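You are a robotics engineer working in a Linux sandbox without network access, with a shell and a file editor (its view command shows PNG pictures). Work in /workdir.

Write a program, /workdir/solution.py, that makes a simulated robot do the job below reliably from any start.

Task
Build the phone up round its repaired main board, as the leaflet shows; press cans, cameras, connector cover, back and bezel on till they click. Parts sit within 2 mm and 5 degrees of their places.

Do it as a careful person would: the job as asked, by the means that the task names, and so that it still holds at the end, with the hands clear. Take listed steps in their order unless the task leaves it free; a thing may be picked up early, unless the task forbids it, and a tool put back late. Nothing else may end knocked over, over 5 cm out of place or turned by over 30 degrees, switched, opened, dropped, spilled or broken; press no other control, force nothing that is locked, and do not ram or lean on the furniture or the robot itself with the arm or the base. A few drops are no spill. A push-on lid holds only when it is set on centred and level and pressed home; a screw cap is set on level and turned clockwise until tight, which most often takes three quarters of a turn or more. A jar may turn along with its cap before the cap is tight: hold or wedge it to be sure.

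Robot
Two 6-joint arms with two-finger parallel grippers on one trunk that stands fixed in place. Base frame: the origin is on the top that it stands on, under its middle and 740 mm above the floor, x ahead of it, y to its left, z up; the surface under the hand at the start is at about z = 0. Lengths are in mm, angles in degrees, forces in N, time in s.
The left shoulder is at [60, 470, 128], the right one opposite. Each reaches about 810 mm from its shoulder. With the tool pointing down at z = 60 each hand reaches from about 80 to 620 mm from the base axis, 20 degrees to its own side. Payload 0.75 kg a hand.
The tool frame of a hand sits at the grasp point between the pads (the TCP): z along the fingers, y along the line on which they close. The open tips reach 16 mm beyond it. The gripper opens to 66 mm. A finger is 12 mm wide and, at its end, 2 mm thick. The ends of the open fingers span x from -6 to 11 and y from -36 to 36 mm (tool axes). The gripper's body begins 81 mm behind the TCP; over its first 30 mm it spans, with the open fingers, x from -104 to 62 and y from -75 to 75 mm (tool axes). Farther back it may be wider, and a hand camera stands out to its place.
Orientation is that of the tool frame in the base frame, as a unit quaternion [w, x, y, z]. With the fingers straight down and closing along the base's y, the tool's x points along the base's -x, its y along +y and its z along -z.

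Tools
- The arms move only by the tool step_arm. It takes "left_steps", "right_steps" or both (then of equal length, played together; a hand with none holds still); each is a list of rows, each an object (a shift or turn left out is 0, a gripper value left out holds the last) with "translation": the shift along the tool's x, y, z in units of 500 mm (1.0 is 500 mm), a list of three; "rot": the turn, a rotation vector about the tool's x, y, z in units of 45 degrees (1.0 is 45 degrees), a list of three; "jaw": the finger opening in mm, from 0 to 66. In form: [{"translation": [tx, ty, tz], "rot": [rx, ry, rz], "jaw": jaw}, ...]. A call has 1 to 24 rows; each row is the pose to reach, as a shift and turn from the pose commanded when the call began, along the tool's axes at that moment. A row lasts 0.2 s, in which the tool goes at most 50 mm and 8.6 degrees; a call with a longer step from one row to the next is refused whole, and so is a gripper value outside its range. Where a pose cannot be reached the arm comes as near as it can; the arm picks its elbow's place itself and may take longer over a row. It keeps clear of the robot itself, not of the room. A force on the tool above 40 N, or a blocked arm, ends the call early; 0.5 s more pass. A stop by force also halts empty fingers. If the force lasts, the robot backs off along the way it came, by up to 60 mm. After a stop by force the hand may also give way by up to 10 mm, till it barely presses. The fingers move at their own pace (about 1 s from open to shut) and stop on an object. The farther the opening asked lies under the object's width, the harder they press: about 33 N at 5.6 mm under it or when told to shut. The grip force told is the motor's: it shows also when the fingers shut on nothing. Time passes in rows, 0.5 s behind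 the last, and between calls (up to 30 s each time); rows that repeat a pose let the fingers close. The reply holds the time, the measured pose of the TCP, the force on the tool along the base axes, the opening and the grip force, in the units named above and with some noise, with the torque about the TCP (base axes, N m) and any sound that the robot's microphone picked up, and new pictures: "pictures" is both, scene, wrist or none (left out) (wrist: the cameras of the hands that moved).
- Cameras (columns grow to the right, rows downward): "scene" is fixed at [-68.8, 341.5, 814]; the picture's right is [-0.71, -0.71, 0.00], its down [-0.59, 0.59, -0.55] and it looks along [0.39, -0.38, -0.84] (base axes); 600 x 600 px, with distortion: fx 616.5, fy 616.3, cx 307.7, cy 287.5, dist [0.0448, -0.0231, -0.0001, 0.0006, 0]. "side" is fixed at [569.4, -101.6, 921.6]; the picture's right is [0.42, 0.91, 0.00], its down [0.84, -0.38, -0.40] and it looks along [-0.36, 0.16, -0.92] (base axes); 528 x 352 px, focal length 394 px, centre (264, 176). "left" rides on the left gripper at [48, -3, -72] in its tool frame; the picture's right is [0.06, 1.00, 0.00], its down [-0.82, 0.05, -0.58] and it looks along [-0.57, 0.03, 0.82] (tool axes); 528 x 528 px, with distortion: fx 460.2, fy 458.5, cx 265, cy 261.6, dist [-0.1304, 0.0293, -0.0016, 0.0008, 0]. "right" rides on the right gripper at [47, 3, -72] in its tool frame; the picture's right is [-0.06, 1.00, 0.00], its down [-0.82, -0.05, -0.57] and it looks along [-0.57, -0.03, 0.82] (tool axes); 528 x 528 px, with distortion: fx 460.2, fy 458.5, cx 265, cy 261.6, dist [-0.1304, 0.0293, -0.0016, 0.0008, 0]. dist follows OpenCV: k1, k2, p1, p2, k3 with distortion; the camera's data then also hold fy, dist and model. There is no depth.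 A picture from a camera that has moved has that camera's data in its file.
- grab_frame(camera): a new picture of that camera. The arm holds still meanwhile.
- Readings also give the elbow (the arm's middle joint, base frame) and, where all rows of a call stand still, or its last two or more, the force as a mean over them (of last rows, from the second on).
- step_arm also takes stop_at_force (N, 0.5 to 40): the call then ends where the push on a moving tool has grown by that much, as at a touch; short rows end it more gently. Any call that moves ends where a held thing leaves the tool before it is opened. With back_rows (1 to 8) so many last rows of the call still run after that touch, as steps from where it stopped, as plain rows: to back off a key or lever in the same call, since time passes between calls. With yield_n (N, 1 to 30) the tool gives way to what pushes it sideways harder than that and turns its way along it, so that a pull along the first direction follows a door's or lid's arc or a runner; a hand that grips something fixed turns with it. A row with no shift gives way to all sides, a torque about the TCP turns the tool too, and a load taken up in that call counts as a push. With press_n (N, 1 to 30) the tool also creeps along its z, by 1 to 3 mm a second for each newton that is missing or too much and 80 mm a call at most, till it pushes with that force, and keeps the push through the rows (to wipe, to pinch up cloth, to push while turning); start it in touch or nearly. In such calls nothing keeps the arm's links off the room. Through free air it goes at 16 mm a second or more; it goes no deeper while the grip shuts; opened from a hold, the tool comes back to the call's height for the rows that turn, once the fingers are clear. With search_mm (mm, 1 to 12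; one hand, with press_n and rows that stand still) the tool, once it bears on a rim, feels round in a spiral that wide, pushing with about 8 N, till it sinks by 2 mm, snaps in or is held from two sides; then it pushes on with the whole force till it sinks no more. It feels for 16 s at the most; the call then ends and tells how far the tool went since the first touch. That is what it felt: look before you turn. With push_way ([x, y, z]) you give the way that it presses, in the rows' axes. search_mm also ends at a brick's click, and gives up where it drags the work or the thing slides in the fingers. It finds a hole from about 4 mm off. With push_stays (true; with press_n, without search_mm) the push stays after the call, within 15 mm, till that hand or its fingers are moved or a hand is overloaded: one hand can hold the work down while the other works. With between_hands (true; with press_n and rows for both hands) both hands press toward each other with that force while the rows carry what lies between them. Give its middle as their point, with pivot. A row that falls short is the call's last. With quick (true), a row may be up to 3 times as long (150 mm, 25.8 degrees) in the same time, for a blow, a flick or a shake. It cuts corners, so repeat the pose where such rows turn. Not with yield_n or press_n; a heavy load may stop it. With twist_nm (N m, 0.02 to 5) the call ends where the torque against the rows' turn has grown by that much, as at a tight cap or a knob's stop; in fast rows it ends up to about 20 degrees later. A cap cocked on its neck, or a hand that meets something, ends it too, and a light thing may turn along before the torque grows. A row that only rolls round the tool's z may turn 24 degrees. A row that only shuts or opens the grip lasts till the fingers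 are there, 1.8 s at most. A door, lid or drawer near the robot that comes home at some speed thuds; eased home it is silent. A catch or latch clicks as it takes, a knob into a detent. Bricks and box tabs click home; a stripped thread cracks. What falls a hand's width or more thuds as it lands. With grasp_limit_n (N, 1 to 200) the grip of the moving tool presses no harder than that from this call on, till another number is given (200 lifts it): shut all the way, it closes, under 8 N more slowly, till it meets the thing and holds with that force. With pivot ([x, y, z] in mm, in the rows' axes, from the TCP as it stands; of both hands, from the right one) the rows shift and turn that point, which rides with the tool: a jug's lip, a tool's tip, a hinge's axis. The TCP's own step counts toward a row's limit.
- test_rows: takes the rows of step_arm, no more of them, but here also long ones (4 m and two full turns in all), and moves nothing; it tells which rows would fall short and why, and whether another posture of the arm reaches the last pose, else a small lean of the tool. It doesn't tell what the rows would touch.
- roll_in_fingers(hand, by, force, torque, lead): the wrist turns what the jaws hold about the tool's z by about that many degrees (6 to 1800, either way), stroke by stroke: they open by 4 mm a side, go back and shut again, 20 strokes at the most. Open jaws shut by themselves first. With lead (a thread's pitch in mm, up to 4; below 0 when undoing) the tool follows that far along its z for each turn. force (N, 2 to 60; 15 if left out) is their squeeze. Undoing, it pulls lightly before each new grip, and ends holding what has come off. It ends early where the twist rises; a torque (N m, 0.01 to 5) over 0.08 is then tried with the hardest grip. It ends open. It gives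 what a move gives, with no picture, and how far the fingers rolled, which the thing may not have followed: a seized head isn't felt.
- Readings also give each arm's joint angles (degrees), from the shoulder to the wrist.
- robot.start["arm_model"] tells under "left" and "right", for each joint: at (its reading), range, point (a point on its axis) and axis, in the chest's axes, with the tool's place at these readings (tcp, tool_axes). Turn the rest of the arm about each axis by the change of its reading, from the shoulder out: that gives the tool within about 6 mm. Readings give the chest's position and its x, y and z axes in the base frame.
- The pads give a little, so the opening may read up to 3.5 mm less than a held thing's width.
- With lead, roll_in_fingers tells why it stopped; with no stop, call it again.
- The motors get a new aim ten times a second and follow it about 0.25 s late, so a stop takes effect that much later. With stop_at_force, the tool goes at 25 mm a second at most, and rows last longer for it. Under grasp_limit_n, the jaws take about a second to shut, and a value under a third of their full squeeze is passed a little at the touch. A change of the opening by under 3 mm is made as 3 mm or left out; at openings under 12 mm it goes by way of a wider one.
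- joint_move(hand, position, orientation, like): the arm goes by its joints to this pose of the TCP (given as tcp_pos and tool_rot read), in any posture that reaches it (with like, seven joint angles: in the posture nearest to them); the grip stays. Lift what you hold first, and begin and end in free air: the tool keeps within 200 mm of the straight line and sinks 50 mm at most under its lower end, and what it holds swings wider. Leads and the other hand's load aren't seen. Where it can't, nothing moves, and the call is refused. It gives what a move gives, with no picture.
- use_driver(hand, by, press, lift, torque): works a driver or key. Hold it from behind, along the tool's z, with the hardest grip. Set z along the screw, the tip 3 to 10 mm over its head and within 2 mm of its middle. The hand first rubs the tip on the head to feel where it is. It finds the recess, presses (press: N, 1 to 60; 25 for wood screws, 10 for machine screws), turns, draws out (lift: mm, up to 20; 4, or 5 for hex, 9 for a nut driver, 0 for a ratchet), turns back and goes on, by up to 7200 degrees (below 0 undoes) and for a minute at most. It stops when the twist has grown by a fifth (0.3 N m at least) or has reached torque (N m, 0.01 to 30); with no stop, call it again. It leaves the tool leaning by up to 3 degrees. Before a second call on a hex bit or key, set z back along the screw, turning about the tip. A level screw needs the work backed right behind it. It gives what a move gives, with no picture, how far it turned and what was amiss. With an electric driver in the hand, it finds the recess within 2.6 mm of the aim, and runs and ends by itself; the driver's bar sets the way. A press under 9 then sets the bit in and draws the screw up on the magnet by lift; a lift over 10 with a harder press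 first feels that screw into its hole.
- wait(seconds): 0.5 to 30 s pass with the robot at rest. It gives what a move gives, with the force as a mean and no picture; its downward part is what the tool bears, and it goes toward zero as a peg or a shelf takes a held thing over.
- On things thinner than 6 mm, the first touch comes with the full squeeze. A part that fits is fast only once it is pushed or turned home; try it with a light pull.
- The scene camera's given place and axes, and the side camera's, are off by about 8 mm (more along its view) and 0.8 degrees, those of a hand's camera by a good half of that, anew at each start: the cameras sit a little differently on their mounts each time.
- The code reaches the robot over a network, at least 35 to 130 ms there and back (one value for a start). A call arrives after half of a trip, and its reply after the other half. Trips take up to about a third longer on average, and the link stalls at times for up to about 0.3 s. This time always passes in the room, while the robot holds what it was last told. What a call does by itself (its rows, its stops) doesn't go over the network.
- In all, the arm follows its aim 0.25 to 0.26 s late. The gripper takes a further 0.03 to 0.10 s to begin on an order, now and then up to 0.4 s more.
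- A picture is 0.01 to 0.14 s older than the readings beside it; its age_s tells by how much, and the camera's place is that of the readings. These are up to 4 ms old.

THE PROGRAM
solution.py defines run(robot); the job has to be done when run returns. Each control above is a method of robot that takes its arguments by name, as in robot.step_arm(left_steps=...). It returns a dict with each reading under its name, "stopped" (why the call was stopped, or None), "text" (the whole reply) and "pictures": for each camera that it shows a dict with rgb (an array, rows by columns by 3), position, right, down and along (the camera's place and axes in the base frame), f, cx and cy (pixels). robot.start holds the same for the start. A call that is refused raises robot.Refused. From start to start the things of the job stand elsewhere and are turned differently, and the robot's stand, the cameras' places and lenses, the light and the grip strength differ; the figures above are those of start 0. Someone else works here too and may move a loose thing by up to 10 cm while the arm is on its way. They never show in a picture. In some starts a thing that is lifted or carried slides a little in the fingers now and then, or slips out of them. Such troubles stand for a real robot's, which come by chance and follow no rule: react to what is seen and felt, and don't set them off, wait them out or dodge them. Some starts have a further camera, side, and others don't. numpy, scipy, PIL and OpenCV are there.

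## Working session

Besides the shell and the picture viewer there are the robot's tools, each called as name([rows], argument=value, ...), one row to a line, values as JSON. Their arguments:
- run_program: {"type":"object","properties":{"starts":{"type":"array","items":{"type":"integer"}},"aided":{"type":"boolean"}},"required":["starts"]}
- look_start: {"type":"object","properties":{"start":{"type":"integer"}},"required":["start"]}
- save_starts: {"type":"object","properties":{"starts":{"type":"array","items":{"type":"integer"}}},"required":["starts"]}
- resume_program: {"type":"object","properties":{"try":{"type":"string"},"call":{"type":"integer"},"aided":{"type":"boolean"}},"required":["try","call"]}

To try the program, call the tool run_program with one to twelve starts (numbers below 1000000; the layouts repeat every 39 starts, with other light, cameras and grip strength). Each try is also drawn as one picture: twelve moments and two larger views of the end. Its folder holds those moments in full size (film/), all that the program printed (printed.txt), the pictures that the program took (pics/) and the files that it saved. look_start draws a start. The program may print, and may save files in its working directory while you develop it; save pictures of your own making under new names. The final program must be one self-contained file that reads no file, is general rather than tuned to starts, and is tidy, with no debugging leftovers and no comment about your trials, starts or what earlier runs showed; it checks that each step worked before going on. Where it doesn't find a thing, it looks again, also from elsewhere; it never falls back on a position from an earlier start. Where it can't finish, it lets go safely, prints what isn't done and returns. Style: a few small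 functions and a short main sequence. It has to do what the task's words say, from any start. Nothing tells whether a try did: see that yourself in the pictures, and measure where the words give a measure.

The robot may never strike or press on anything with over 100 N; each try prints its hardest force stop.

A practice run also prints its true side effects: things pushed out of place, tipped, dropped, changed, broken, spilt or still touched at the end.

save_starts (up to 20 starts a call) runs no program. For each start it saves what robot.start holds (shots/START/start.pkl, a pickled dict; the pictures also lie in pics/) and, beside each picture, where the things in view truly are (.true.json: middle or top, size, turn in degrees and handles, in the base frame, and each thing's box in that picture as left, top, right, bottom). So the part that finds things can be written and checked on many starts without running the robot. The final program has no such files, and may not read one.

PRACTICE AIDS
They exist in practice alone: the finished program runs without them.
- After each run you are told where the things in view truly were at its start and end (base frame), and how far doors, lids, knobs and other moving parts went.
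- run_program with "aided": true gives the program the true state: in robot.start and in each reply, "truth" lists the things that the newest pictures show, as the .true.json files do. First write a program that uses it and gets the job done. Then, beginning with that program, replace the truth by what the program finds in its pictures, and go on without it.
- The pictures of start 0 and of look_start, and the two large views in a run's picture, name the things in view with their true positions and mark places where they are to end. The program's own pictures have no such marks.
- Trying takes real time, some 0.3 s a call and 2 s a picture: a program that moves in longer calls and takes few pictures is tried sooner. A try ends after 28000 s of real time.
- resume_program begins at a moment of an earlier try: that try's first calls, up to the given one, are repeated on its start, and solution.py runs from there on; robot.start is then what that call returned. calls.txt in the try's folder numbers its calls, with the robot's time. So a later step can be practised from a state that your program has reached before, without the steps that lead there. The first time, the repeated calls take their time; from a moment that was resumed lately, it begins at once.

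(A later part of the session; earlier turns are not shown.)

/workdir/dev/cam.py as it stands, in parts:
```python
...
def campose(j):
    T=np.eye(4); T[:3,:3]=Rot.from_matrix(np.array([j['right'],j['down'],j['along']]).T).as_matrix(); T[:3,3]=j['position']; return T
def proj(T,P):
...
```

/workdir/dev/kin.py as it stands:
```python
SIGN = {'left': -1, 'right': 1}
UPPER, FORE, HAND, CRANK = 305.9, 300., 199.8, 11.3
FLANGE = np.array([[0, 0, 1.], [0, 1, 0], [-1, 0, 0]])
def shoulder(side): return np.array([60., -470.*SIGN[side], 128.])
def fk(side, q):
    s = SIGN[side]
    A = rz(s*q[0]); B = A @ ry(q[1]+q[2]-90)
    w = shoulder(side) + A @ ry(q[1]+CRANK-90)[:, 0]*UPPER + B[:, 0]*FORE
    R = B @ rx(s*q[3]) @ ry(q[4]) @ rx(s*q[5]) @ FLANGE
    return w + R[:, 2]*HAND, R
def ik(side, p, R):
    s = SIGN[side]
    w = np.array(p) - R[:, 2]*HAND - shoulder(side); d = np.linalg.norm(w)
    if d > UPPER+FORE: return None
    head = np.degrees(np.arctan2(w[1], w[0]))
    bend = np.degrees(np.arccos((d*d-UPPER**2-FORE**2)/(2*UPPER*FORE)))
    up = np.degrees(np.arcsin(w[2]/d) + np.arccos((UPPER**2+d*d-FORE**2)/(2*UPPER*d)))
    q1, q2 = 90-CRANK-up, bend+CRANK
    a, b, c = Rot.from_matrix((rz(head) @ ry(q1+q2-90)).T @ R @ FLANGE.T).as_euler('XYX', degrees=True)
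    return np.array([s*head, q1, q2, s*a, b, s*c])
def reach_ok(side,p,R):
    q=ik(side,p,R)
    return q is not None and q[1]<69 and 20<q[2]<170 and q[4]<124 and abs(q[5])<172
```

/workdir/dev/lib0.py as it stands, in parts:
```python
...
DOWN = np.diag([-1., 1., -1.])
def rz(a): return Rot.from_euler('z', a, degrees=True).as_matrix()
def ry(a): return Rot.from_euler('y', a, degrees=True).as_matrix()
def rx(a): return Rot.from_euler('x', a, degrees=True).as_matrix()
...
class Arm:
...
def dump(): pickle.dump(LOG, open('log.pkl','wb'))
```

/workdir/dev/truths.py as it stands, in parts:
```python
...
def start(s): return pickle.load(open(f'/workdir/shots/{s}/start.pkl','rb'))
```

View /workdir/dev/m.png

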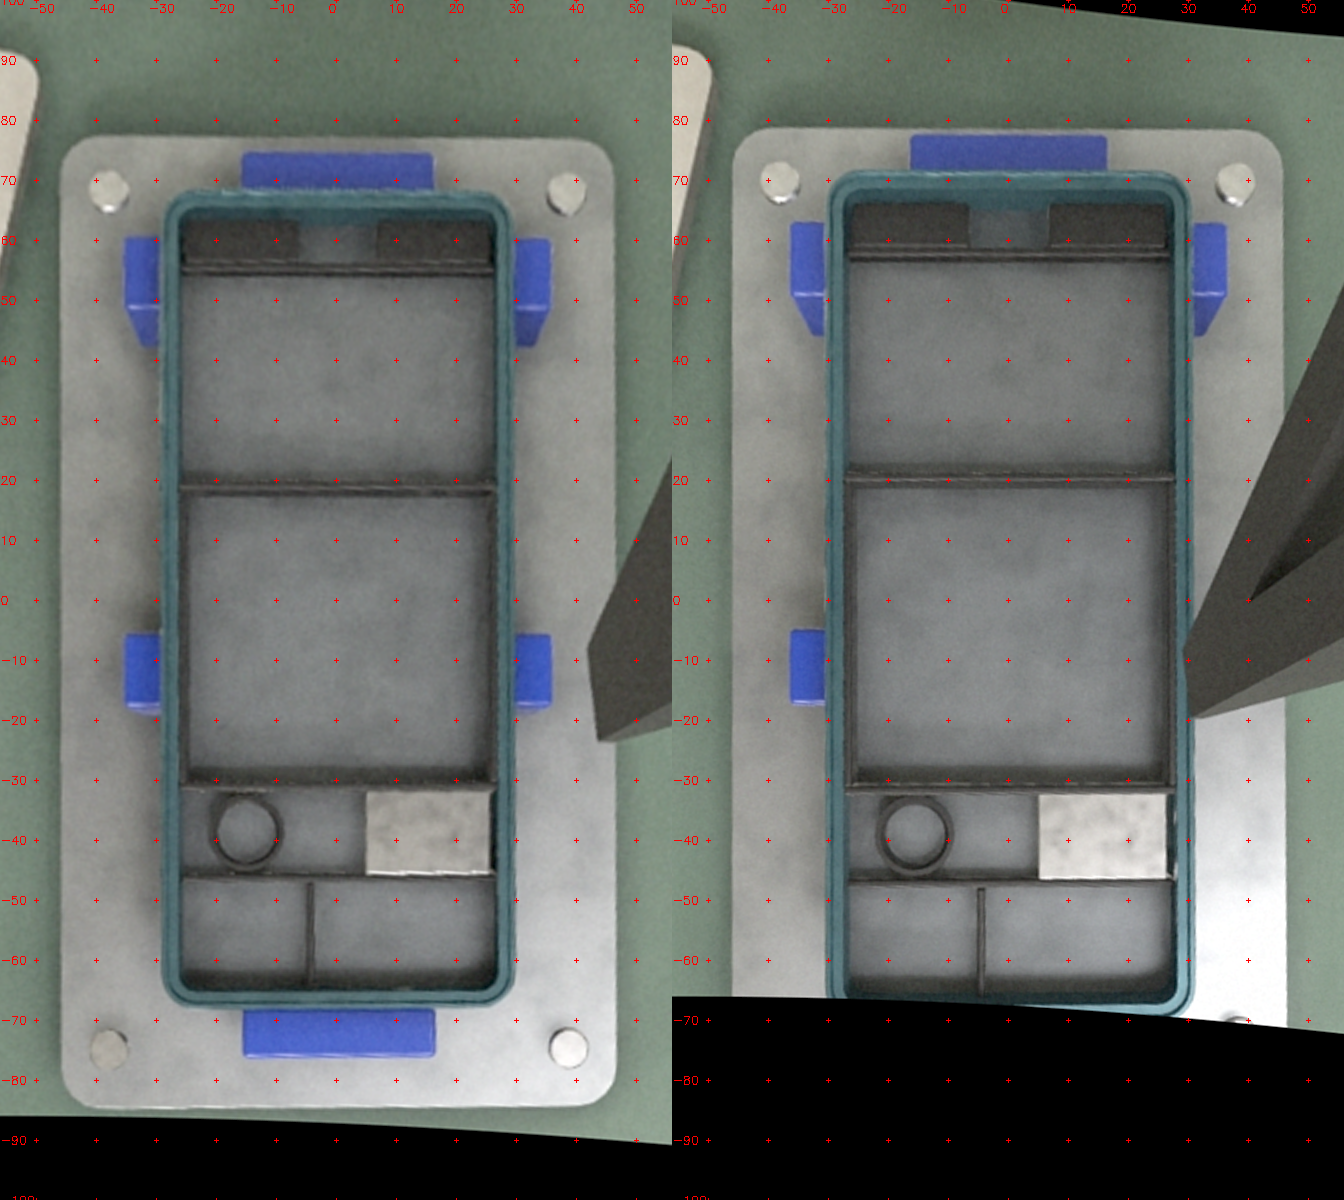

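```bash
cd /workdir; mkdir -p src; cat > src/10_geom.py <<'E'
# ---------------------------------------------------------------- geometry


def turn(axis, degrees):
    return Rotation.from_euler(axis, degrees, degrees=True).as_matrix()


def pose(xyz=(0, 0, 0), rot=np.eye(3)):
    T = np.eye(4)
    T[:3, :3], T[:3, 3] = rot, xyz
    return T


def flat(x=0, y=0, z=0, yaw=0):
    return pose((x, y, z), turn("z", yaw))


def twist(v):
    """The pose of a shift (mm) and a rotation vector (degrees)."""
    return pose(v[:3], Rotation.from_rotvec(v[3:], degrees=True).as_matrix())


def untwist(T):
    return np.r_[T[:3, 3], Rotation.from_matrix(T[:3, :3]).as_rotvec(degrees=True)]


def carry(T, points):
    return np.asarray(points) @ T[:3, :3].T + T[:3, 3]


def unit(v):
    return v / (norm(v, axis=-1, keepdims=True) + 1e-9)


def yaw_of(T):
    return np.degrees(np.arctan2(T[1, 0], T[0, 0]))


E
cat > src/30_vision.py <<'E'
# ---------------------------------------------------------------- seeing


def outline(x, y, w, h, r, spacing):
    """Points round a rounded rectangle, and the outward normals there."""
    points, normals = [], []
    for k, (u, v) in enumerate([(1, 1), (-1, 1), (-1, -1), (1, -1)]):
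        corner = np.array([u * (w / 2 - r), v * (h / 2 - r)])
        n = int(np.ceil(r * 1.57 / spacing))
        a = np.pi / 2 * (k + (np.arange(n) + .5) / max(n, 1))
        arc = np.c_[np.cos(a), np.sin(a)]
        out = np.array([(0, 1), (-1, 0), (0, -1), (1, 0)][k])
        length = (h if k % 2 else w) - 2 * r
        n = int(round(length / spacing))
        along = np.outer((np.arange(n) + .5) / max(n, 1) * length, (-out[1], out[0]))
        points += [corner + r * arc, corner + r * out + along]
        normals += [arc, np.tile(out, (n, 1))]
    return np.vstack(points) + (x, y), np.vstack(normals)


class Body:
    """A rigid thing as a height map of rounded rectangles, each painted over the ones before."""
    CELL = .1

    def __init__(self, bottom, shapes):
        self.bottom, self.shapes = bottom, shapes
        self.tops = np.array([-np.inf] + [s[5] for s in shapes])
        self.colours = np.array([(0, 0, 0)] + [s[6] for s in shapes], float)
        self.half = np.max([np.abs(s[:2]) + np.array(s[2:4]) / 2 for s in shapes], 0) + 1
        self.map = np.zeros((2 * self.half / self.CELL).astype(int)[::-1], np.uint8)
        for k, shape in enumerate(shapes, 1):
            rim = (outline(*shape[:5], self.CELL)[0] + self.half) / self.CELL
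            cv2.fillConvexPoly(self.map, rim.astype(np.int32), k)
        self.levels = np.unique(np.r_[self.tops[1:], np.arange(bottom, self.tops.max(), .3)])[::-1]
        self.points, self.tangents = map(np.vstack, zip(*map(self.edges, range(len(shapes)))))

    def at(self, xy):
        cell = ((xy + self.half) / self.CELL).astype(int)
        return self.map[cell[..., 1].clip(0, len(self.map) - 1), cell[..., 0].clip(0, self.map.shape[1] - 1)]

    def edges(self, k):
        """Points on the upper and lower edges of one shape, with the edges' directions."""
        shape = self.shapes[k]
        xy, out = outline(*shape[:5], np.clip(max(shape[2:4]) / 40, .7, 3))
        inner, outer = self.at(xy - .2 * out), self.at(xy + .2 * out)
        high = np.maximum(self.tops[inner], self.tops[outer])
        low = np.minimum(self.tops[inner], self.tops[outer]).clip(self.bottom)
        own = (inner == k + 1) & (outer <= k)
        step = own & (high - low > .3)
        tangent = np.c_[-out[:, 1], out[:, 0], 0 * high]
        return np.r_[np.c_[xy, high][own], np.c_[xy, low][step]], np.r_[tangent[own], tangent[step]]

    def cast(self, T, rays):
        """Depth and colour where the camera's rays meet this body, whose pose in the camera is T."""
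        eye, rays = inv(T)[:3, 3], rays @ T[:3, :3]
        depth, colour = np.full(len(rays), np.inf), np.zeros((len(rays), 3))
        t = (self.levels - eye[2]) / np.minimum(rays[:, 2:], -1e-3)
        ends = eye[:2] + t[:, [0, -1], None] * rays[:, None, :2]
        near = np.flatnonzero(((ends.min(1) < self.half) & (ends.max(1) > -self.half)).all(1) & (t[:, 0] > 0))
        shape = self.at(eye[:2] + t[near, :, None] * rays[near, None, :2])
        inside = self.tops[shape] >= self.levels
        hit = np.flatnonzero(inside.any(1))
        level = inside[hit].argmax(1)
        shape = shape[hit, level]
        shade = np.where(self.tops[shape] > self.levels[level], .8, 1)
        depth[near[hit]], colour[near[hit]] = t[near[hit], level], self.colours[shape] * shade[:, None]
        return depth, colour


class View:
    """One picture. A scene is a list of bodies, each with its pose in the camera."""

    def __init__(self, picture):
        self.rgb = cv2.GaussianBlur(picture["rgb"].astype(np.float32), (0, 0), .7)
        self.f = np.array([picture["f"], picture.get("fy", picture["f"])])
        self.centre = np.array([picture["cx"], picture["cy"]])
        self.dist = picture.get("dist", np.zeros(5))
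        axes = np.array([picture["right"], picture["down"], picture["along"]]).T
        self.given = pose(picture["position"], Rotation.from_matrix(axes).as_matrix())
        self.clear = np.zeros(self.rgb.shape[:2], np.uint8)
        self.clear[4:-4, 4:-4] = 1

    def pixels(self, points):
        k1, k2, p1, p2, k3 = self.dist
        x, y = np.moveaxis(points[..., :2] / np.maximum(points[..., 2:], 1e-3), -1, 0).clip(-1.2, 1.2)
        r = x * x + y * y
        radial = 1 + r * (k1 + r * (k2 + r * k3))
        return np.stack([x * radial + 2 * p1 * x * y + p2 * (r + 2 * x * x),
                         y * radial + 2 * p2 * x * y + p1 * (r + 2 * y * y)], -1) * self.f + self.centre

    def sample(self, uv, image=None):
        image = self.rgb if image is None else image
        return cv2.remap(image, uv.astype(np.float32), None, cv2.INTER_LINEAR)

    def shows(self, uv):
        return self.clear[uv[..., 1].clip(0, len(self.clear) - 1).astype(int),
                          uv[..., 0].clip(0, self.clear.shape[1] - 1).astype(int)] > 0

    def edges(self, bodies, others=()):
        """The bodies' edge points that should show: place, normal in the picture and change of colour."""
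        points = np.vstack([carry(T, body.points) for body, T in bodies])
        tangents = np.vstack([body.tangents @ T[:3, :3].T for body, T in bodies])
        index = np.flatnonzero(self.shows(self.pixels(points)))
        points, across = points[index], unit(np.cross(points[index], tangents[index]))
        aside = across * points[:, 2:] * 1.3 / self.f[0]
        rays = np.r_[points + aside, points - aside] / np.tile(points[:, 2:], (2, 1))
        depth, colour = np.full(len(rays), np.inf), np.tile(np.array(TABLE, float), (len(rays), 1))
        for body, T in [*bodies, *others]:
            d, c = body.cast(T, rays)
            colour[d < depth], depth = c[d < depth], np.minimum(d, depth)
        ahead, behind = colour.reshape(2, -1, 3)
        good = (norm(ahead - behind, axis=1) > 22) & (norm(unit(ahead) - unit(behind), axis=1) +
                                                      np.abs(np.log(ahead.sum(1) / behind.sum(1))) > .25)
        good &= np.abs(depth.reshape(2, -1).min(0) - points[:, 2]) < 1 + points[:, 2] / 150
        normals = unit(self.pixels(points + aside) - self.pixels(points - aside))
        return points[good], normals[good], (ahead - behind)[good], index[good]

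    def slopes(self, uv, normals, change, reach):
        """How fast the colour changes the expected way, every half pixel across each edge."""
        line = uv[:, None] + np.arange(-reach - 1, reach + 1.1, .5)[:, None] * normals[:, None]
        value = (self.sample(line) * unit(change)[:, None]).sum(2)
        return (value[:, 2:] - value[:, :-2]) * self.shows(line[:, 1:-1])

    def offsets(self, uv, normals, change, reach):
        """How far along its normal each edge truly lies, and a weight for that."""
        slope = self.slopes(uv, normals, change, reach)
        steps = np.arange(-reach, reach + .1, .5)
        before, middle, after = slope[:, :-2], slope[:, 1:-1], slope[:, 2:]
        peaks = np.where((middle > before) & (middle >= after) & (before * after != 0), middle, 0)
        best = (np.sqrt(peaks.clip(0)) * np.exp(-(steps / reach) ** 2 / 2)).argmax(1)
        a, b, c, peak = (x[np.arange(len(uv)), best] for x in (before, middle, after, peaks))
        fine = .25 * (a - c) / np.minimum(a - 2 * b + c, -1e-6)
        return steps[best] + fine.clip(-.3, .3), ((peak - 2) / 6).clip(0, 1)


E
cat > dev/head.py <<'E'
import cv2, json, pickle, glob, time, sys
import numpy as np
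from numpy.linalg import inv, norm
from scipy.spatial.transform import Rotation
np.set_printoptions(precision=2,suppress=True,linewidth=200)
TABLE=(90,115,95)
exec(open('/workdir/src/10_geom.py').read()); exec(open('/workdir/src/30_vision.py').read())
def load(f):
    j=json.load(open(f[:-4]+'.json')); j['rgb']=cv2.imread(f)[:,:,::-1].copy(); return j
def overlay(view,bodies,others=(),crop=None,sc=3,reach=2.5):
    P,n,c,_=view.edges(bodies,others); uv=view.pixels(P); d,w=view.offsets(uv,n,c,reach)
    im=cv2.resize(view.raw if hasattr(view,'raw') else view.rgb,None,fx=sc,fy=sc,interpolation=cv2.INTER_CUBIC); im=np.clip(255*(im.clip(0)/255.)**0.65,0,255).astype(np.uint8)
    for p,dd,ww in zip(uv,d,w):
        q=tuple(np.round((p+.5)*sc-.5).astype(int)); col=(0,255,0) if ww>.2 and abs(dd)<.6 else (255,255,0) if ww>.2 and abs(dd)<1.2 else (255,0,0)
        cv2.rectangle(im,q,(q[0]+(sc>2),q[1]+(sc>2)),col,-1)
    im=im[::-1,::-1]
    if crop: im=im[crop[1]*sc:crop[3]*sc,crop[0]*sc:crop[2]*sc]
    return im
def save(ims,cols=None,f='/workdir/dev/m.png'):
    cols=cols or len(ims); H=max(i.shape[0] for i in ims);W=max(i.shape[1] for i in ims); rows=(len(ims)+cols-1)//cols
    M=np.zeros((rows*H,cols*W,3),np.uint8)
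    for k,i in enumerate(ims): M[k//cols*H:k//cols*H+i.shape[0],k%cols*W:k%cols*W+i.shape[1]]=i
    cv2.imwrite(f,M[:,:,::-1])
E
cat > dev/ba.py <<'E'
# bundle adjustment: build(params)->list of (bottom,shapes,pose4x4); views: list of (View, T model->cam)
from scipy.optimize import least_squares
def sample_info(body):
    out=[]
    for k,s in enumerate(body.shapes):
        xy,nrm=outline(*s[:5],np.clip(max(s[2:4])/40,.7,3))
        P,_=body.edges(k)
        inner,outer=body.at(xy-.2*nrm),body.at(xy+.2*nrm)
        high=np.maximum(body.tops[inner],body.tops[outer]); low=np.minimum(body.tops[inner],body.tops[outer]).clip(body.bottom)
        own=(inner==k+1)&(outer<=k); step=own&(high-low>.3)
        hi=np.where(body.tops[inner]>=body.tops[outer],inner,outer); lo=np.where(body.tops[inner]>=body.tops[outer],outer,inner)
        core=np.maximum(np.array(s[2:4])/2-s[4],1e-6); uv=((xy-s[:2]-s[4]*nrm)/core).clip(-1,1)
        for m,z in ((own,hi),(step,lo)): out.append(np.c_[np.full(m.sum(),k),uv[m],nrm[m],z[m]])
    return np.vstack(out)
def points_of(info,bottom,shapes,T):
    S=np.array([s[:6] for s in shapes],float); k=info[:,0].astype(int); s=S[k]
    xy=s[:,:2]+info[:,1:3]*(s[:,2:4]/2-s[:,4:5])+s[:,4:5]*info[:,3:5]
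    return carry(T,np.c_[xy,np.r_[bottom,S[:,5]][info[:,5].astype(int)]])
def ba(build,params,fixed,views,reaches,prior=1.0,verbose=True):
    p0=dict(params); names=[n for n in params if n not in fixed]
    for it,(reach,free) in enumerate(reaches):
        spec=build(params); bodies=[Body(b,s) for b,s,T in spec]; infos=[sample_info(b) for b in bodies]
        obs=[]
        for v,T in views:
            P,n,c,idx=v.edges([(b,T@s[2]) for b,s in zip(bodies,spec)]); uv=v.pixels(P); d,w=v.offsets(uv,n,c,reach); m=w>0.1
            obs.append((idx[m],uv[m]+d[m,None]*n[m],n[m],w[m],len(m)))
        nm=names if free else []
        def pts(x):
            pp=dict(params); pp.update(zip(nm,x)); return np.vstack([points_of(i,*s) for i,s in zip(infos,build(pp))])
        def rv(k,P,t):
            (v,T),(idx,m,n,w,_)=views[k],obs[k]
            return ((v.pixels(carry(T@twist(t),P[idx]))-m)*n).sum(1)
        x=np.array([params[n] for n in nm],float); tw=np.zeros((len(views),6)); W=np.concatenate([o[3] for o in obs]); ends=np.cumsum([0]+[len(o[0]) for o in obs])
        for g in range(4):
            P=pts(x); r=np.concatenate([rv(k,P,tw[k]) for k in range(len(views))]); Jm=np.zeros((len(r),len(x)+tw.size),np.float32)
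            for j in range(len(x)):
                x2=x.copy(); x2[j]+=.01; P2=pts(x2); Jm[:,j]=(np.concatenate([rv(k,P2,tw[k]) for k in range(len(views))])-r)/.01
            for k in range(len(views)):
                for j in range(6):
                    t=tw[k].copy(); t[j]+=.01; Jm[ends[k]:ends[k+1],len(x)+6*k+j]=(rv(k,P,t)-r[ends[k]:ends[k+1]])/.01
            w=W/(1+(r/(reach/4))**2)
            H=(Jm.T@(Jm*w[:,None].astype(np.float32))).astype(float); b=Jm.T@(w*r)
            H[np.diag_indices(len(H))]+=np.r_[np.full(len(x),prior),np.full(tw.size,.01)]; b[:len(x)]+=prior*(x-[p0[n] for n in nm])
            dx=-np.linalg.solve(H,b); x+=dx[:len(x)]; tw+=dx[len(x):].reshape(-1,6)
        params.update(zip(nm,x))
        for k in range(len(views)): views[k][1]=views[k][1]@twist(tw[k])
        if verbose: print(it,'med',np.median(abs(r)).round(3),'inl',[round((abs(r[ends[k]:ends[k+1]])<.8).sum()/max(1,obs[k][4]),2).item() for k in range(len(views))])
    sd=np.sqrt(np.diag(inv(H)))[:len(x)]
    print(', '.join(f'{n}={params[n]:.2f}'+('?' if s>.15 else '') for n,s in zip(nm,sd)))
    return params
def mask_dark_fingers(v):
    # crude: fingers at full opening
    for poly in ([(0,0),(35,0),(113,320),(107,368),(0,320)],[(527,0),(470,0),(394,310),(402,354),(527,305)]):
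        cv2.fillPoly(v.clear,[527-np.array(poly)],0)
E
cat > dev/ba_frame.py <<'E'
exec(open('dev/head.py').read()); exec(open('dev/ba.py').read())
from types import SimpleNamespace as NS
STEEL,BLUE,TEAL,FLOOR,RIB,SHINY,BLACK=(140,140,142),(45,60,175),(40,80,88),(92,96,100),(42,41,40),(185,183,178),(22,22,22)
def build(p):
    p=NS(**p)
    jig=[(0,0,p.pw,p.ph,p.pr,p.pz,STEEL)]+[(u*p.sx,v*p.sy,p.sd,p.sd,p.sd/2,p.sz,SHINY) for u in (-1,1) for v in (-1,1)]
    jig+=[(0,0,p.dw,p.dh,0,22,BLACK)]
    jig+=[(u*p.bx,y,p.bw,p.bh,.8,p.bz,BLUE) for u in (-1,1) for y in (p.by1,p.by2)]+[(0,v*p.ey,p.ew,p.eh,.8,p.ez,BLUE) for v in (-1,1)]
    fr=[(0,0,p.W,p.H,p.R,p.Z,TEAL),(0,0,p.lw,p.lh,p.lr,p.lz,TEAL),(0,0,p.iw,p.ih,p.ir,p.fz,FLOOR),
        *[(u*p.tx,p.ty,p.tw,p.th,0,p.tz,RIB) for u in (-1,1)],
        (0,p.r1y,p.iw,p.r1h,0,p.r1z,RIB),(0,p.r2y,p.iw,p.r2h,0,p.r2z,RIB),(0,p.r3y,p.iw,p.r3h,0,p.r3z,RIB),(0,p.r4y,p.iw,p.r4h,0,p.r4z,RIB),
        *[(u*p.r5x,(p.r2y+p.r3y)/2,p.r5w,p.r2y-p.r3y,0,p.r5z,RIB) for u in (-1,1)],
        (p.r6x,p.r6y,p.r6w,p.r6h,0,p.r6z,RIB),(p.mx,p.my,p.mo,p.mo,p.mo/2,p.mz,RIB),(p.mx,p.my,p.mi,p.mi,p.mi/2,p.fz,FLOOR),(p.cx,p.cy,p.cw,p.ch,0,p.cz,SHINY)]
    return [(0,jig,np.eye(4)),(p.B,fr,np.eye(4))]
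P=dict(pw=112,ph=194,pr=8,pz=8,sx=46.3,sy=86.6,sd=8,sz=9.5,dw=50,dh=130,bx=35.3,by1=59.5,by2=-13,bw=6.5,bh=12,bz=28,ey=78.5,ew=35,eh=8,ez=28,
 W=64,H=148,R=6,Z=32,B=22,lw=60.6,lh=144.6,lr=4.3,lz=30.5,iw=58,ih=142,ir=3,fz=24.5,tx=17.5,ty=65.5,tw=20.5,th=8,tz=27,r1y=60.3,r1h=1.2,r1z=27,r2y=20.5,r2h=1.2,r2z=29,r3y=-33.6,r3h=1.2,r3z=29,r4y=-50,r4h=1.2,r4z=27,
 r5x=28.1,r5w=1.2,r5z=29,r6x=-4.7,r6y=-61,r6w=1.2,r6h=19,r6z=27,mx=-16.3,my=-41.8,mo=13.4,mi=11,mz=27,cx=16.8,cy=-42,cw=22.5,ch=15,cz=28.5)
if __name__=='__main__':
    Ts=pickle.load(open('dev/Ts.pkl','rb')); views=[]
    for k,T in Ts.items():
        T=T.copy(); T[:3,3]=(T[:3,3]-[0,0,32])*1.087+[0,0,32]
        v=View(load(f'runs/007_start1/pics/{k}_right.png')); mask_dark_fingers(v); views.append([v,inv(T)])
    P=ba(build,P,('W','H','Z'),views,[(6,0),(5,1),(4,1),(3,1),(2.5,1),(2,1),(2,1)])
    pickle.dump((P,[(k,T) for k,(v,T) in zip(Ts,views)]),open('dev/frame.pkl','wb'))
    B=[Body(b,s) for b,s,T in build(P)]
    save([overlay(v,[(b,T) for b in B],sc=2,crop=c) for (v,T),c in zip([views[i] for i in (2,3,4,5)],[(110,20,500,450),(70,80,500,510),(40,150,470,528),(30,130,460,528)])],2)
E
time python3 dev/ba_frame.py
```

```text
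0 med 1.092 inl [0.47, 0.39, 0.42, 0.15, 0.27, 0.48]
1 med 0.412 inl [0.81, 0.68, 0.77, 0.24, 0.65, 0.7]
2 med 0.374 inl [0.78, 0.7, 0.77, 0.24, 0.72, 0.69]
3 med 0.333 inl [0.8, 0.76, 0.8, 0.23, 0.7, 0.69]
4 med 0.318 inl [0.83, 0.79, 0.8, 0.3, 0.72, 0.72]
5 med 0.309 inl [0.8, 0.73, 0.79, 0.29, 0.71, 0.69]
6 med 0.292 inl [0.83, 0.81, 0.81, 0.28, 0.72, 0.73]
pw=111.95, ph=196.50?, pr=8.28?, pz=8.67, sx=46.35, sy=86.62, sd=7.26, sz=9.44, dw=51.52?, dh=130.40?, bx=36.29, by1=62.23, by2=-12.11, bw=7.23, bh=13.43, bz=25.20?, ey=79.80, ew=35.86, eh=9.31?, ez=26.04?, R=6.32?, B=23.55?, lw=58.51?, lh=144.58?, lr=4.35?, lz=31.56, iw=57.87, ih=141.98?, ir=3.58?, fz=25.76, tx=18.48, ty=66.57?, tw=22.56?, th=8.85, tz=27.83?, r1y=61.76, r1h=1.15, r1z=25.76?, r2y=20.04, r2h=0.00, r2z=30.69?, r3y=-33.78, r3h=0.75, r3z=31.59, r4y=-50.71, r4h=1.22, r4z=28.35, r5x=28.35, r5w=1.36, r5z=31.35, r6x=-5.32, r6y=-61.27, r6w=1.64, r6h=19.90?, r6z=26.46, mx=-17.11, my=-42.37, mo=14.35, mi=10.65, mz=27.18, cx=16.37, cy=-42.60, cw=22.65, ch=15.13, cz=28.36
real	0m4.695s
user	0m6.392s
sys	0m0.371s
```

View /workdir/dev/m.png

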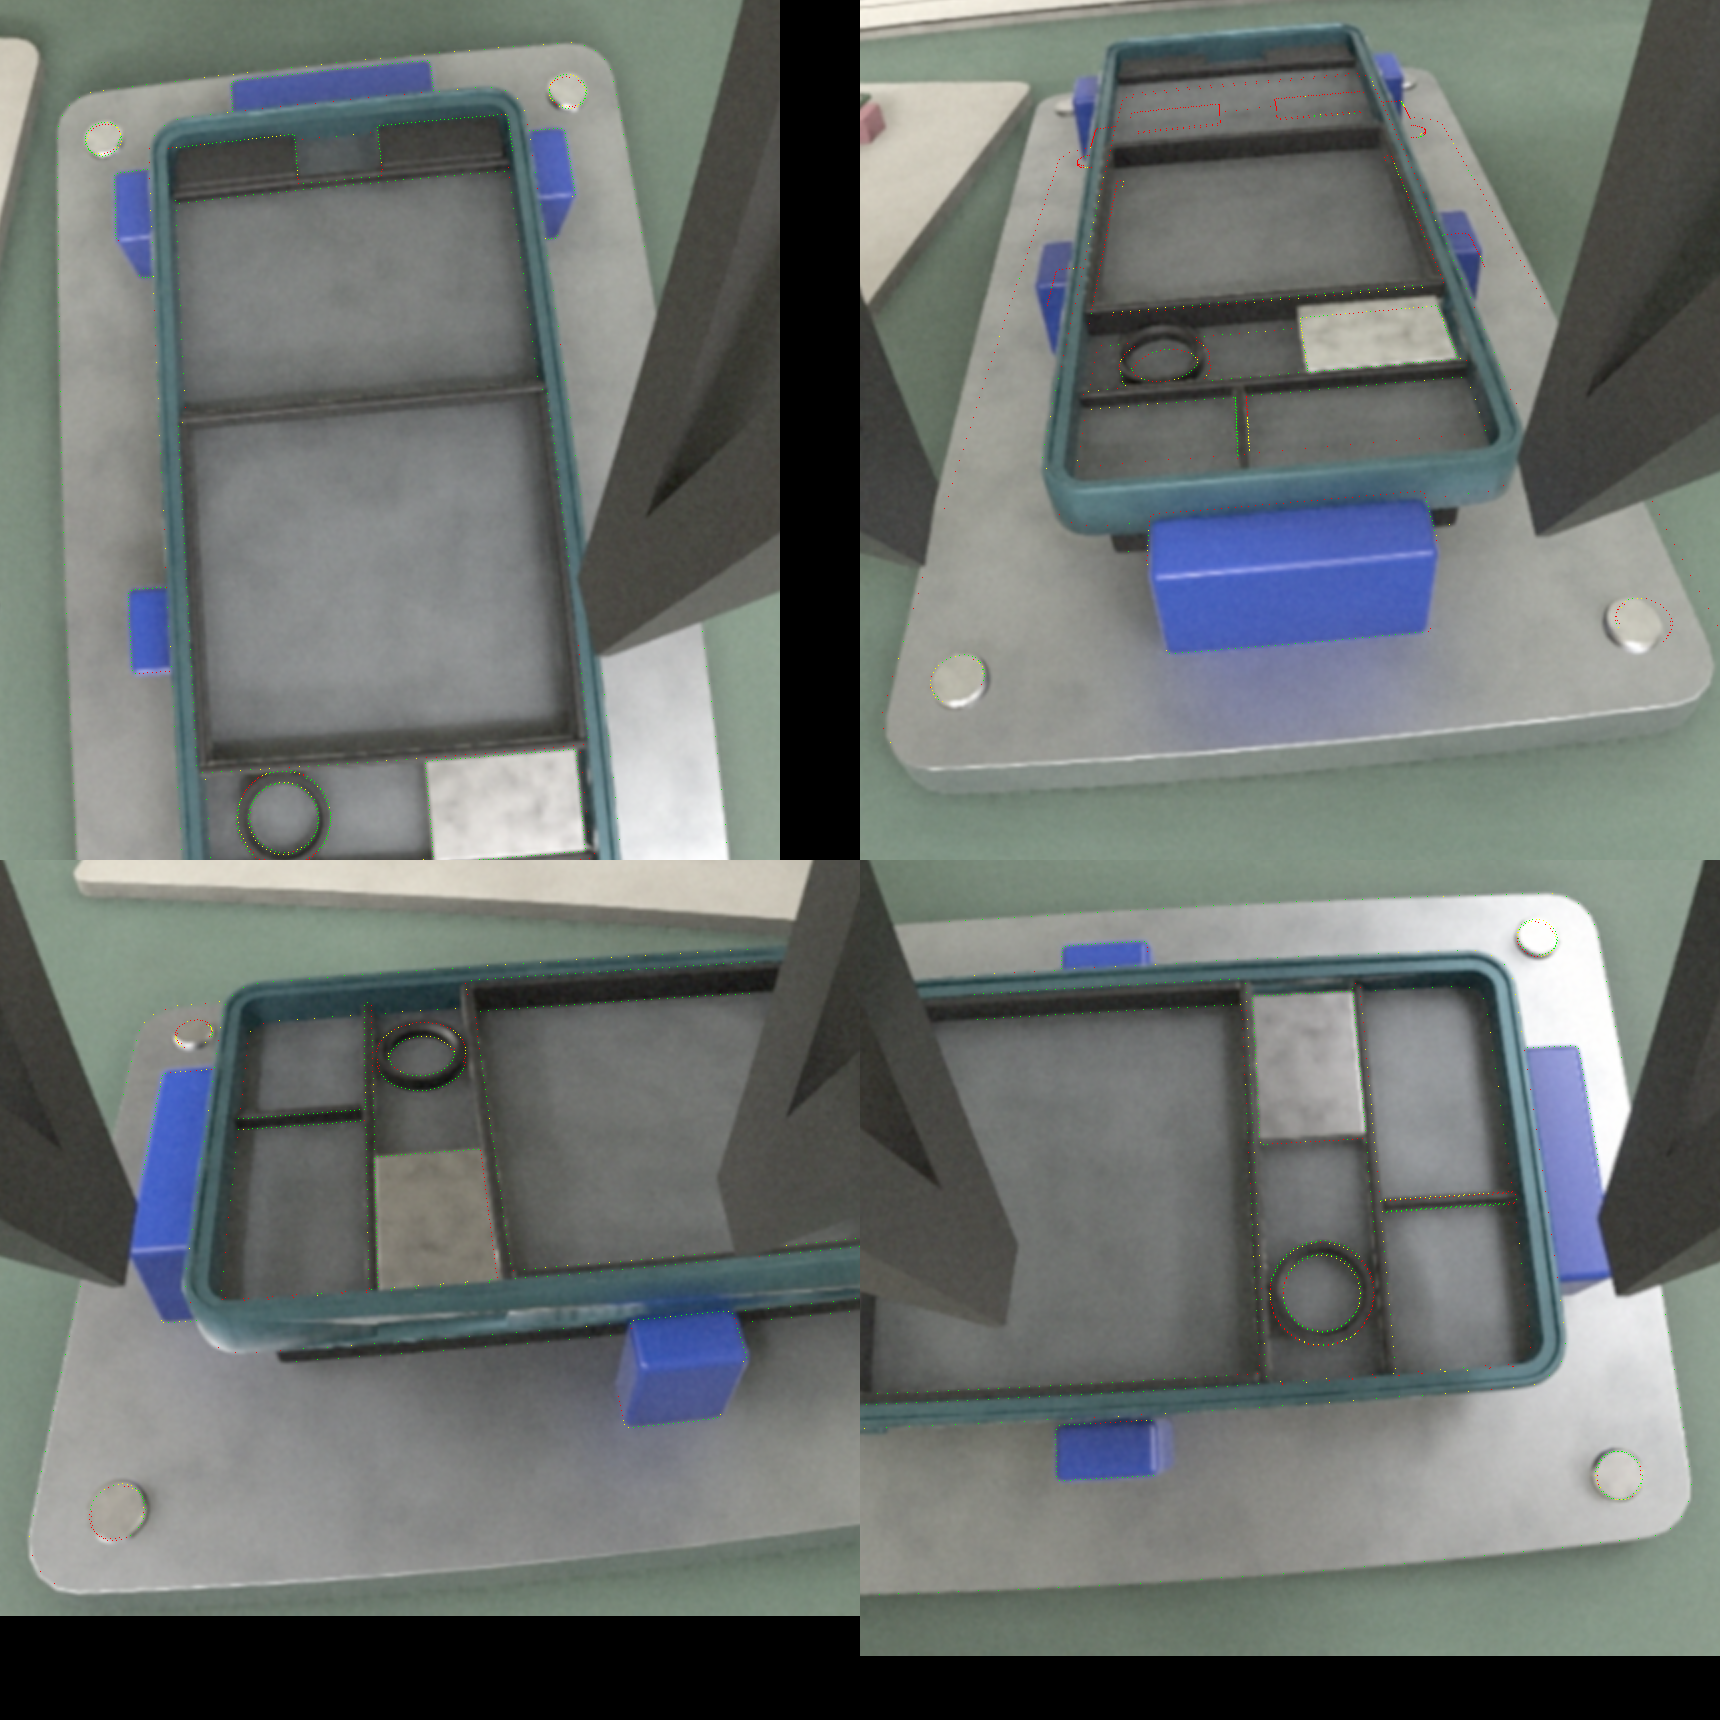

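```bash
cd /workdir; python3 - <<'E'
s=open('src/30_vision.py').read()
s=s.rstrip('\n')+'''

    def search(self, points, normals, change, T, spread, count):
        """Coarse to fine, the shifts and turns of pose T under which the edges match the picture best."""
        random = np.random.default_rng(0)
        some = random.permutation(len(points))[:160]
        points, normals, change = points[some], normals[some], change[some]
        aside = np.c_[normals, 0 * normals[:, 0]] * points[:, 2:] / self.f[0]
        size = norm(change, axis=1).clip(40)
        moves = random.uniform(-2, 2, (count, 6)) * spread
        moves[0] = 0
        blur = np.clip(norm(spread[:3]) * self.f[0] / T[2, 3] / 4, 2, 7)
        for stage in range(5):
            image = cv2.GaussianBlur(self.rgb, (0, 0), blur / 2)
            sides = carry(inv(T), np.r_[points + blur * aside, points - blur * aside]).astype(np.float32)
            scores = []
            for part in np.array_split(moves, len(moves) // 1000 + 1):
                turned = T[:3, :3] @ Rotation.from_rotvec(part[:, 3:], degrees=True).as_matrix()
                uv = self.pixels(sides @ np.float32(turned).mT + np.float32(carry(T, part[:, None, :3])))
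                ahead, behind = np.split(self.sample(uv, image), 2, axis=1)
                along = ((ahead - behind) * unit(change)).sum(2)
                across = norm(ahead - behind - along[..., None] * unit(change), axis=2)
                seen = np.logical_and(*np.split(self.shows(uv), 2, axis=1))
                scores.append((np.tanh(2 * (along - across * (along > 0)) / size) * seen).mean(1))
            best = moves[np.argsort(-np.concatenate(scores))[:24]]
            moves = np.repeat(best, 25, 0)
            moves += random.normal(0, .4 * .6 ** stage, moves.shape) * self.shake(points, T, spread, blur)
            moves[::25] = best
            blur = max(1.5, blur * .7)
        return best

    def shake(self, points, T, spread, blur):
        """The size of a search step for each shift and turn."""
        uv = self.pixels(points)
        local = carry(inv(T), points)
        gain = [np.abs(self.pixels(carry(T @ twist(e), local)) - uv).max(1).mean() for e in np.eye(6)]
        return np.minimum(spread, 3 * blur / np.array(gain))

    def align(self, points, normals, change, T, spread, move, reaches):
        """Refine a move of pose T by least squares. Gives the move, the share of edges met, and how sure it is."""
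        local, prior = carry(inv(T), points), np.diag(np.maximum(spread, 1e-3) ** -2.)
        for reach in reaches:
            uv = self.pixels(carry(T @ twist(move), local))
            offset, weight = self.offsets(uv, normals, change, reach)
            J = np.stack([((self.pixels(carry(T @ twist(move + e / 100), local)) - uv) * normals).sum(1) * 100
                          for e in np.eye(6)], 1)
            step = np.zeros(6)
            for _ in range(4):
                miss = offset - J @ step
                w = weight / (1 + (4 * miss / reach) ** 2) ** 2 / EDGE_NOISE ** 2
                information = J.T @ (J * w[:, None])
                step = np.linalg.solve(information + prior, J.T @ (w * offset) - prior @ move)
            move = move + step
        met = (weight > .1) * np.exp(-(miss / 1.2) ** 2)
        return move, met.sum() / max(self.shows(uv).sum(), .6 * len(uv)), information

    def fit(self, bodies, T, spread, others=(), count=600):
        """Find a rigid group of bodies near pose T; the bodies' poses are given in that frame."""
        spread = np.array(spread, float)
        edges = self.edges([(body, T @ P) for body, P in bodies], others)[:3]
        if len(edges[0]) < 12:
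            return T, 0, np.zeros((6, 6))
        starts = [np.zeros(6), *(self.search(*edges, T, spread, count)[[0, 4, 12]] if count else [])]
        move = max((self.align(*edges, T, spread, m, (5, 4, 3)) for m in starts), key=lambda found: found[1])[0]
        edges = self.edges([(body, T @ twist(move) @ P) for body, P in bodies], others)[:3]
        if len(edges[0]) < 12:
            return T, 0, np.zeros((6, 6))
        points = carry(T @ inv(twist(move)) @ inv(T), edges[0])
        move, share, information = self.align(points, *edges[1:], T, spread, move, (3, 2.5, 2))
        return T @ twist(move), share, information


'''
open('src/30_vision.py','w').write(s)
E
sed -i 's/^TABLE=.*/TABLE=(90,115,95); EDGE_NOISE=1.5/' dev/head.py
cat > dev/e4.py <<'E'
def run(robot):
    L, R = Arm(robot,'left'), Arm(robot,'right')
    T={t['name']:t for t in robot.start['truth']}
    rng=np.random.default_rng(int(abs(robot.start['left_tcp_pos'][0])*10))
    def look(arm,pt,yaw,pitch,roll,dist,tag,jaw=66):
        Rt=rz(yaw)@ry(pitch)@rx(roll)@DOWN
        al=Rt@np.array([-0.57,0,0.82]); up=Rt@np.array([0.82,0,0.57])
        p=np.array(pt)-(al+0.05*up)*dist-Rt@np.array([48,0,-72])
        if not reach_ok(arm.side,p,Rt) or (p+16*Rt[:,2])[2]<52 or p[0]>410: return False
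        w=Rot.from_matrix(arm.cR.T@Rt).as_rotvec()
        for f in np.linspace(0,1,8):
            if not reach_ok(arm.side,arm.cp+(p-arm.cp)*f,arm.cR@Rot.from_rotvec(w*f).as_matrix()): return False
        if abs(ik(arm.side,p,Rt)[5]-arm.q[6])>150: return False
        r=arm.move(p,Rt,pictures='wrist',hold=1,tag=tag,jaw=jaw)
        if r['stopped'] or [k for k in r if 'reach' in k]: print(r['text'])
        return True
    def tour(arm,tag,pts,yaws):
        for pt,yaw in zip(pts,yaws):
            for k in range(40):
                if look(arm,pt+np.r_[rng.normal(0,6,2),0],yaw+rng.normal(0,8+k),rng.uniform(-25,25),rng.normal(0,3),rng.uniform(125,150),tag): break
    L.move([220,330,200],DOWN)
    c=np.array(T['open phone frame']['centre'],float)
    R.move([280,-100,140],DOWN)
    ph=[c+[d,0,0] for d in (-45,0,45,40,-40,-45,40,0,40,-40,-40,40)]
    tour(R,'frame',ph,[0,0,0,60,90,90,90,20,-80,-90,-40,0])
    R.move([260,-200,140],DOWN)
    nm=['sim card carrier','camera bezel','teal phone back','charging coil plate','flat phone battery']
    pts=[np.array(T[n]['centre'],float) for n in nm]
    tour(R,'wide',pts+pts[::-1]+pts[:2]+[(pts[1]+pts[2])/2],[0,0,0,0,0,90,90,90,90,90,-20,-80,-40])
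    R.move([220,-330,200],DOWN)
    nm=['repaired main board','repaired main board','small shield can','connector cover','small camera','small charging board','loudspeaker box','coin motor']
    pts=[np.array(T[n]['centre'],float) for n in nm]
    tour(L,'small',pts+pts[::-1]+pts[:4],[0]*8+[-90]*8+[-20,60,80,80])
    L.move([280,100,140],DOWN)
    tour(L,'frame',ph[:8],[0,0,-60,-90,-90,-10,70,90])
    for jaw in (66,50,40,30,20,12,8):
        L.move([T['small shield can']['centre'][0],T['small shield can']['centre'][1],120],DOWN,jaw=jaw,hold=3,pictures='wrist',tag='jaw')
    dump()
E
cat dev/lib0.py dev/kin.py dev/e4.py > solution.py
```

```text
(no output)
```

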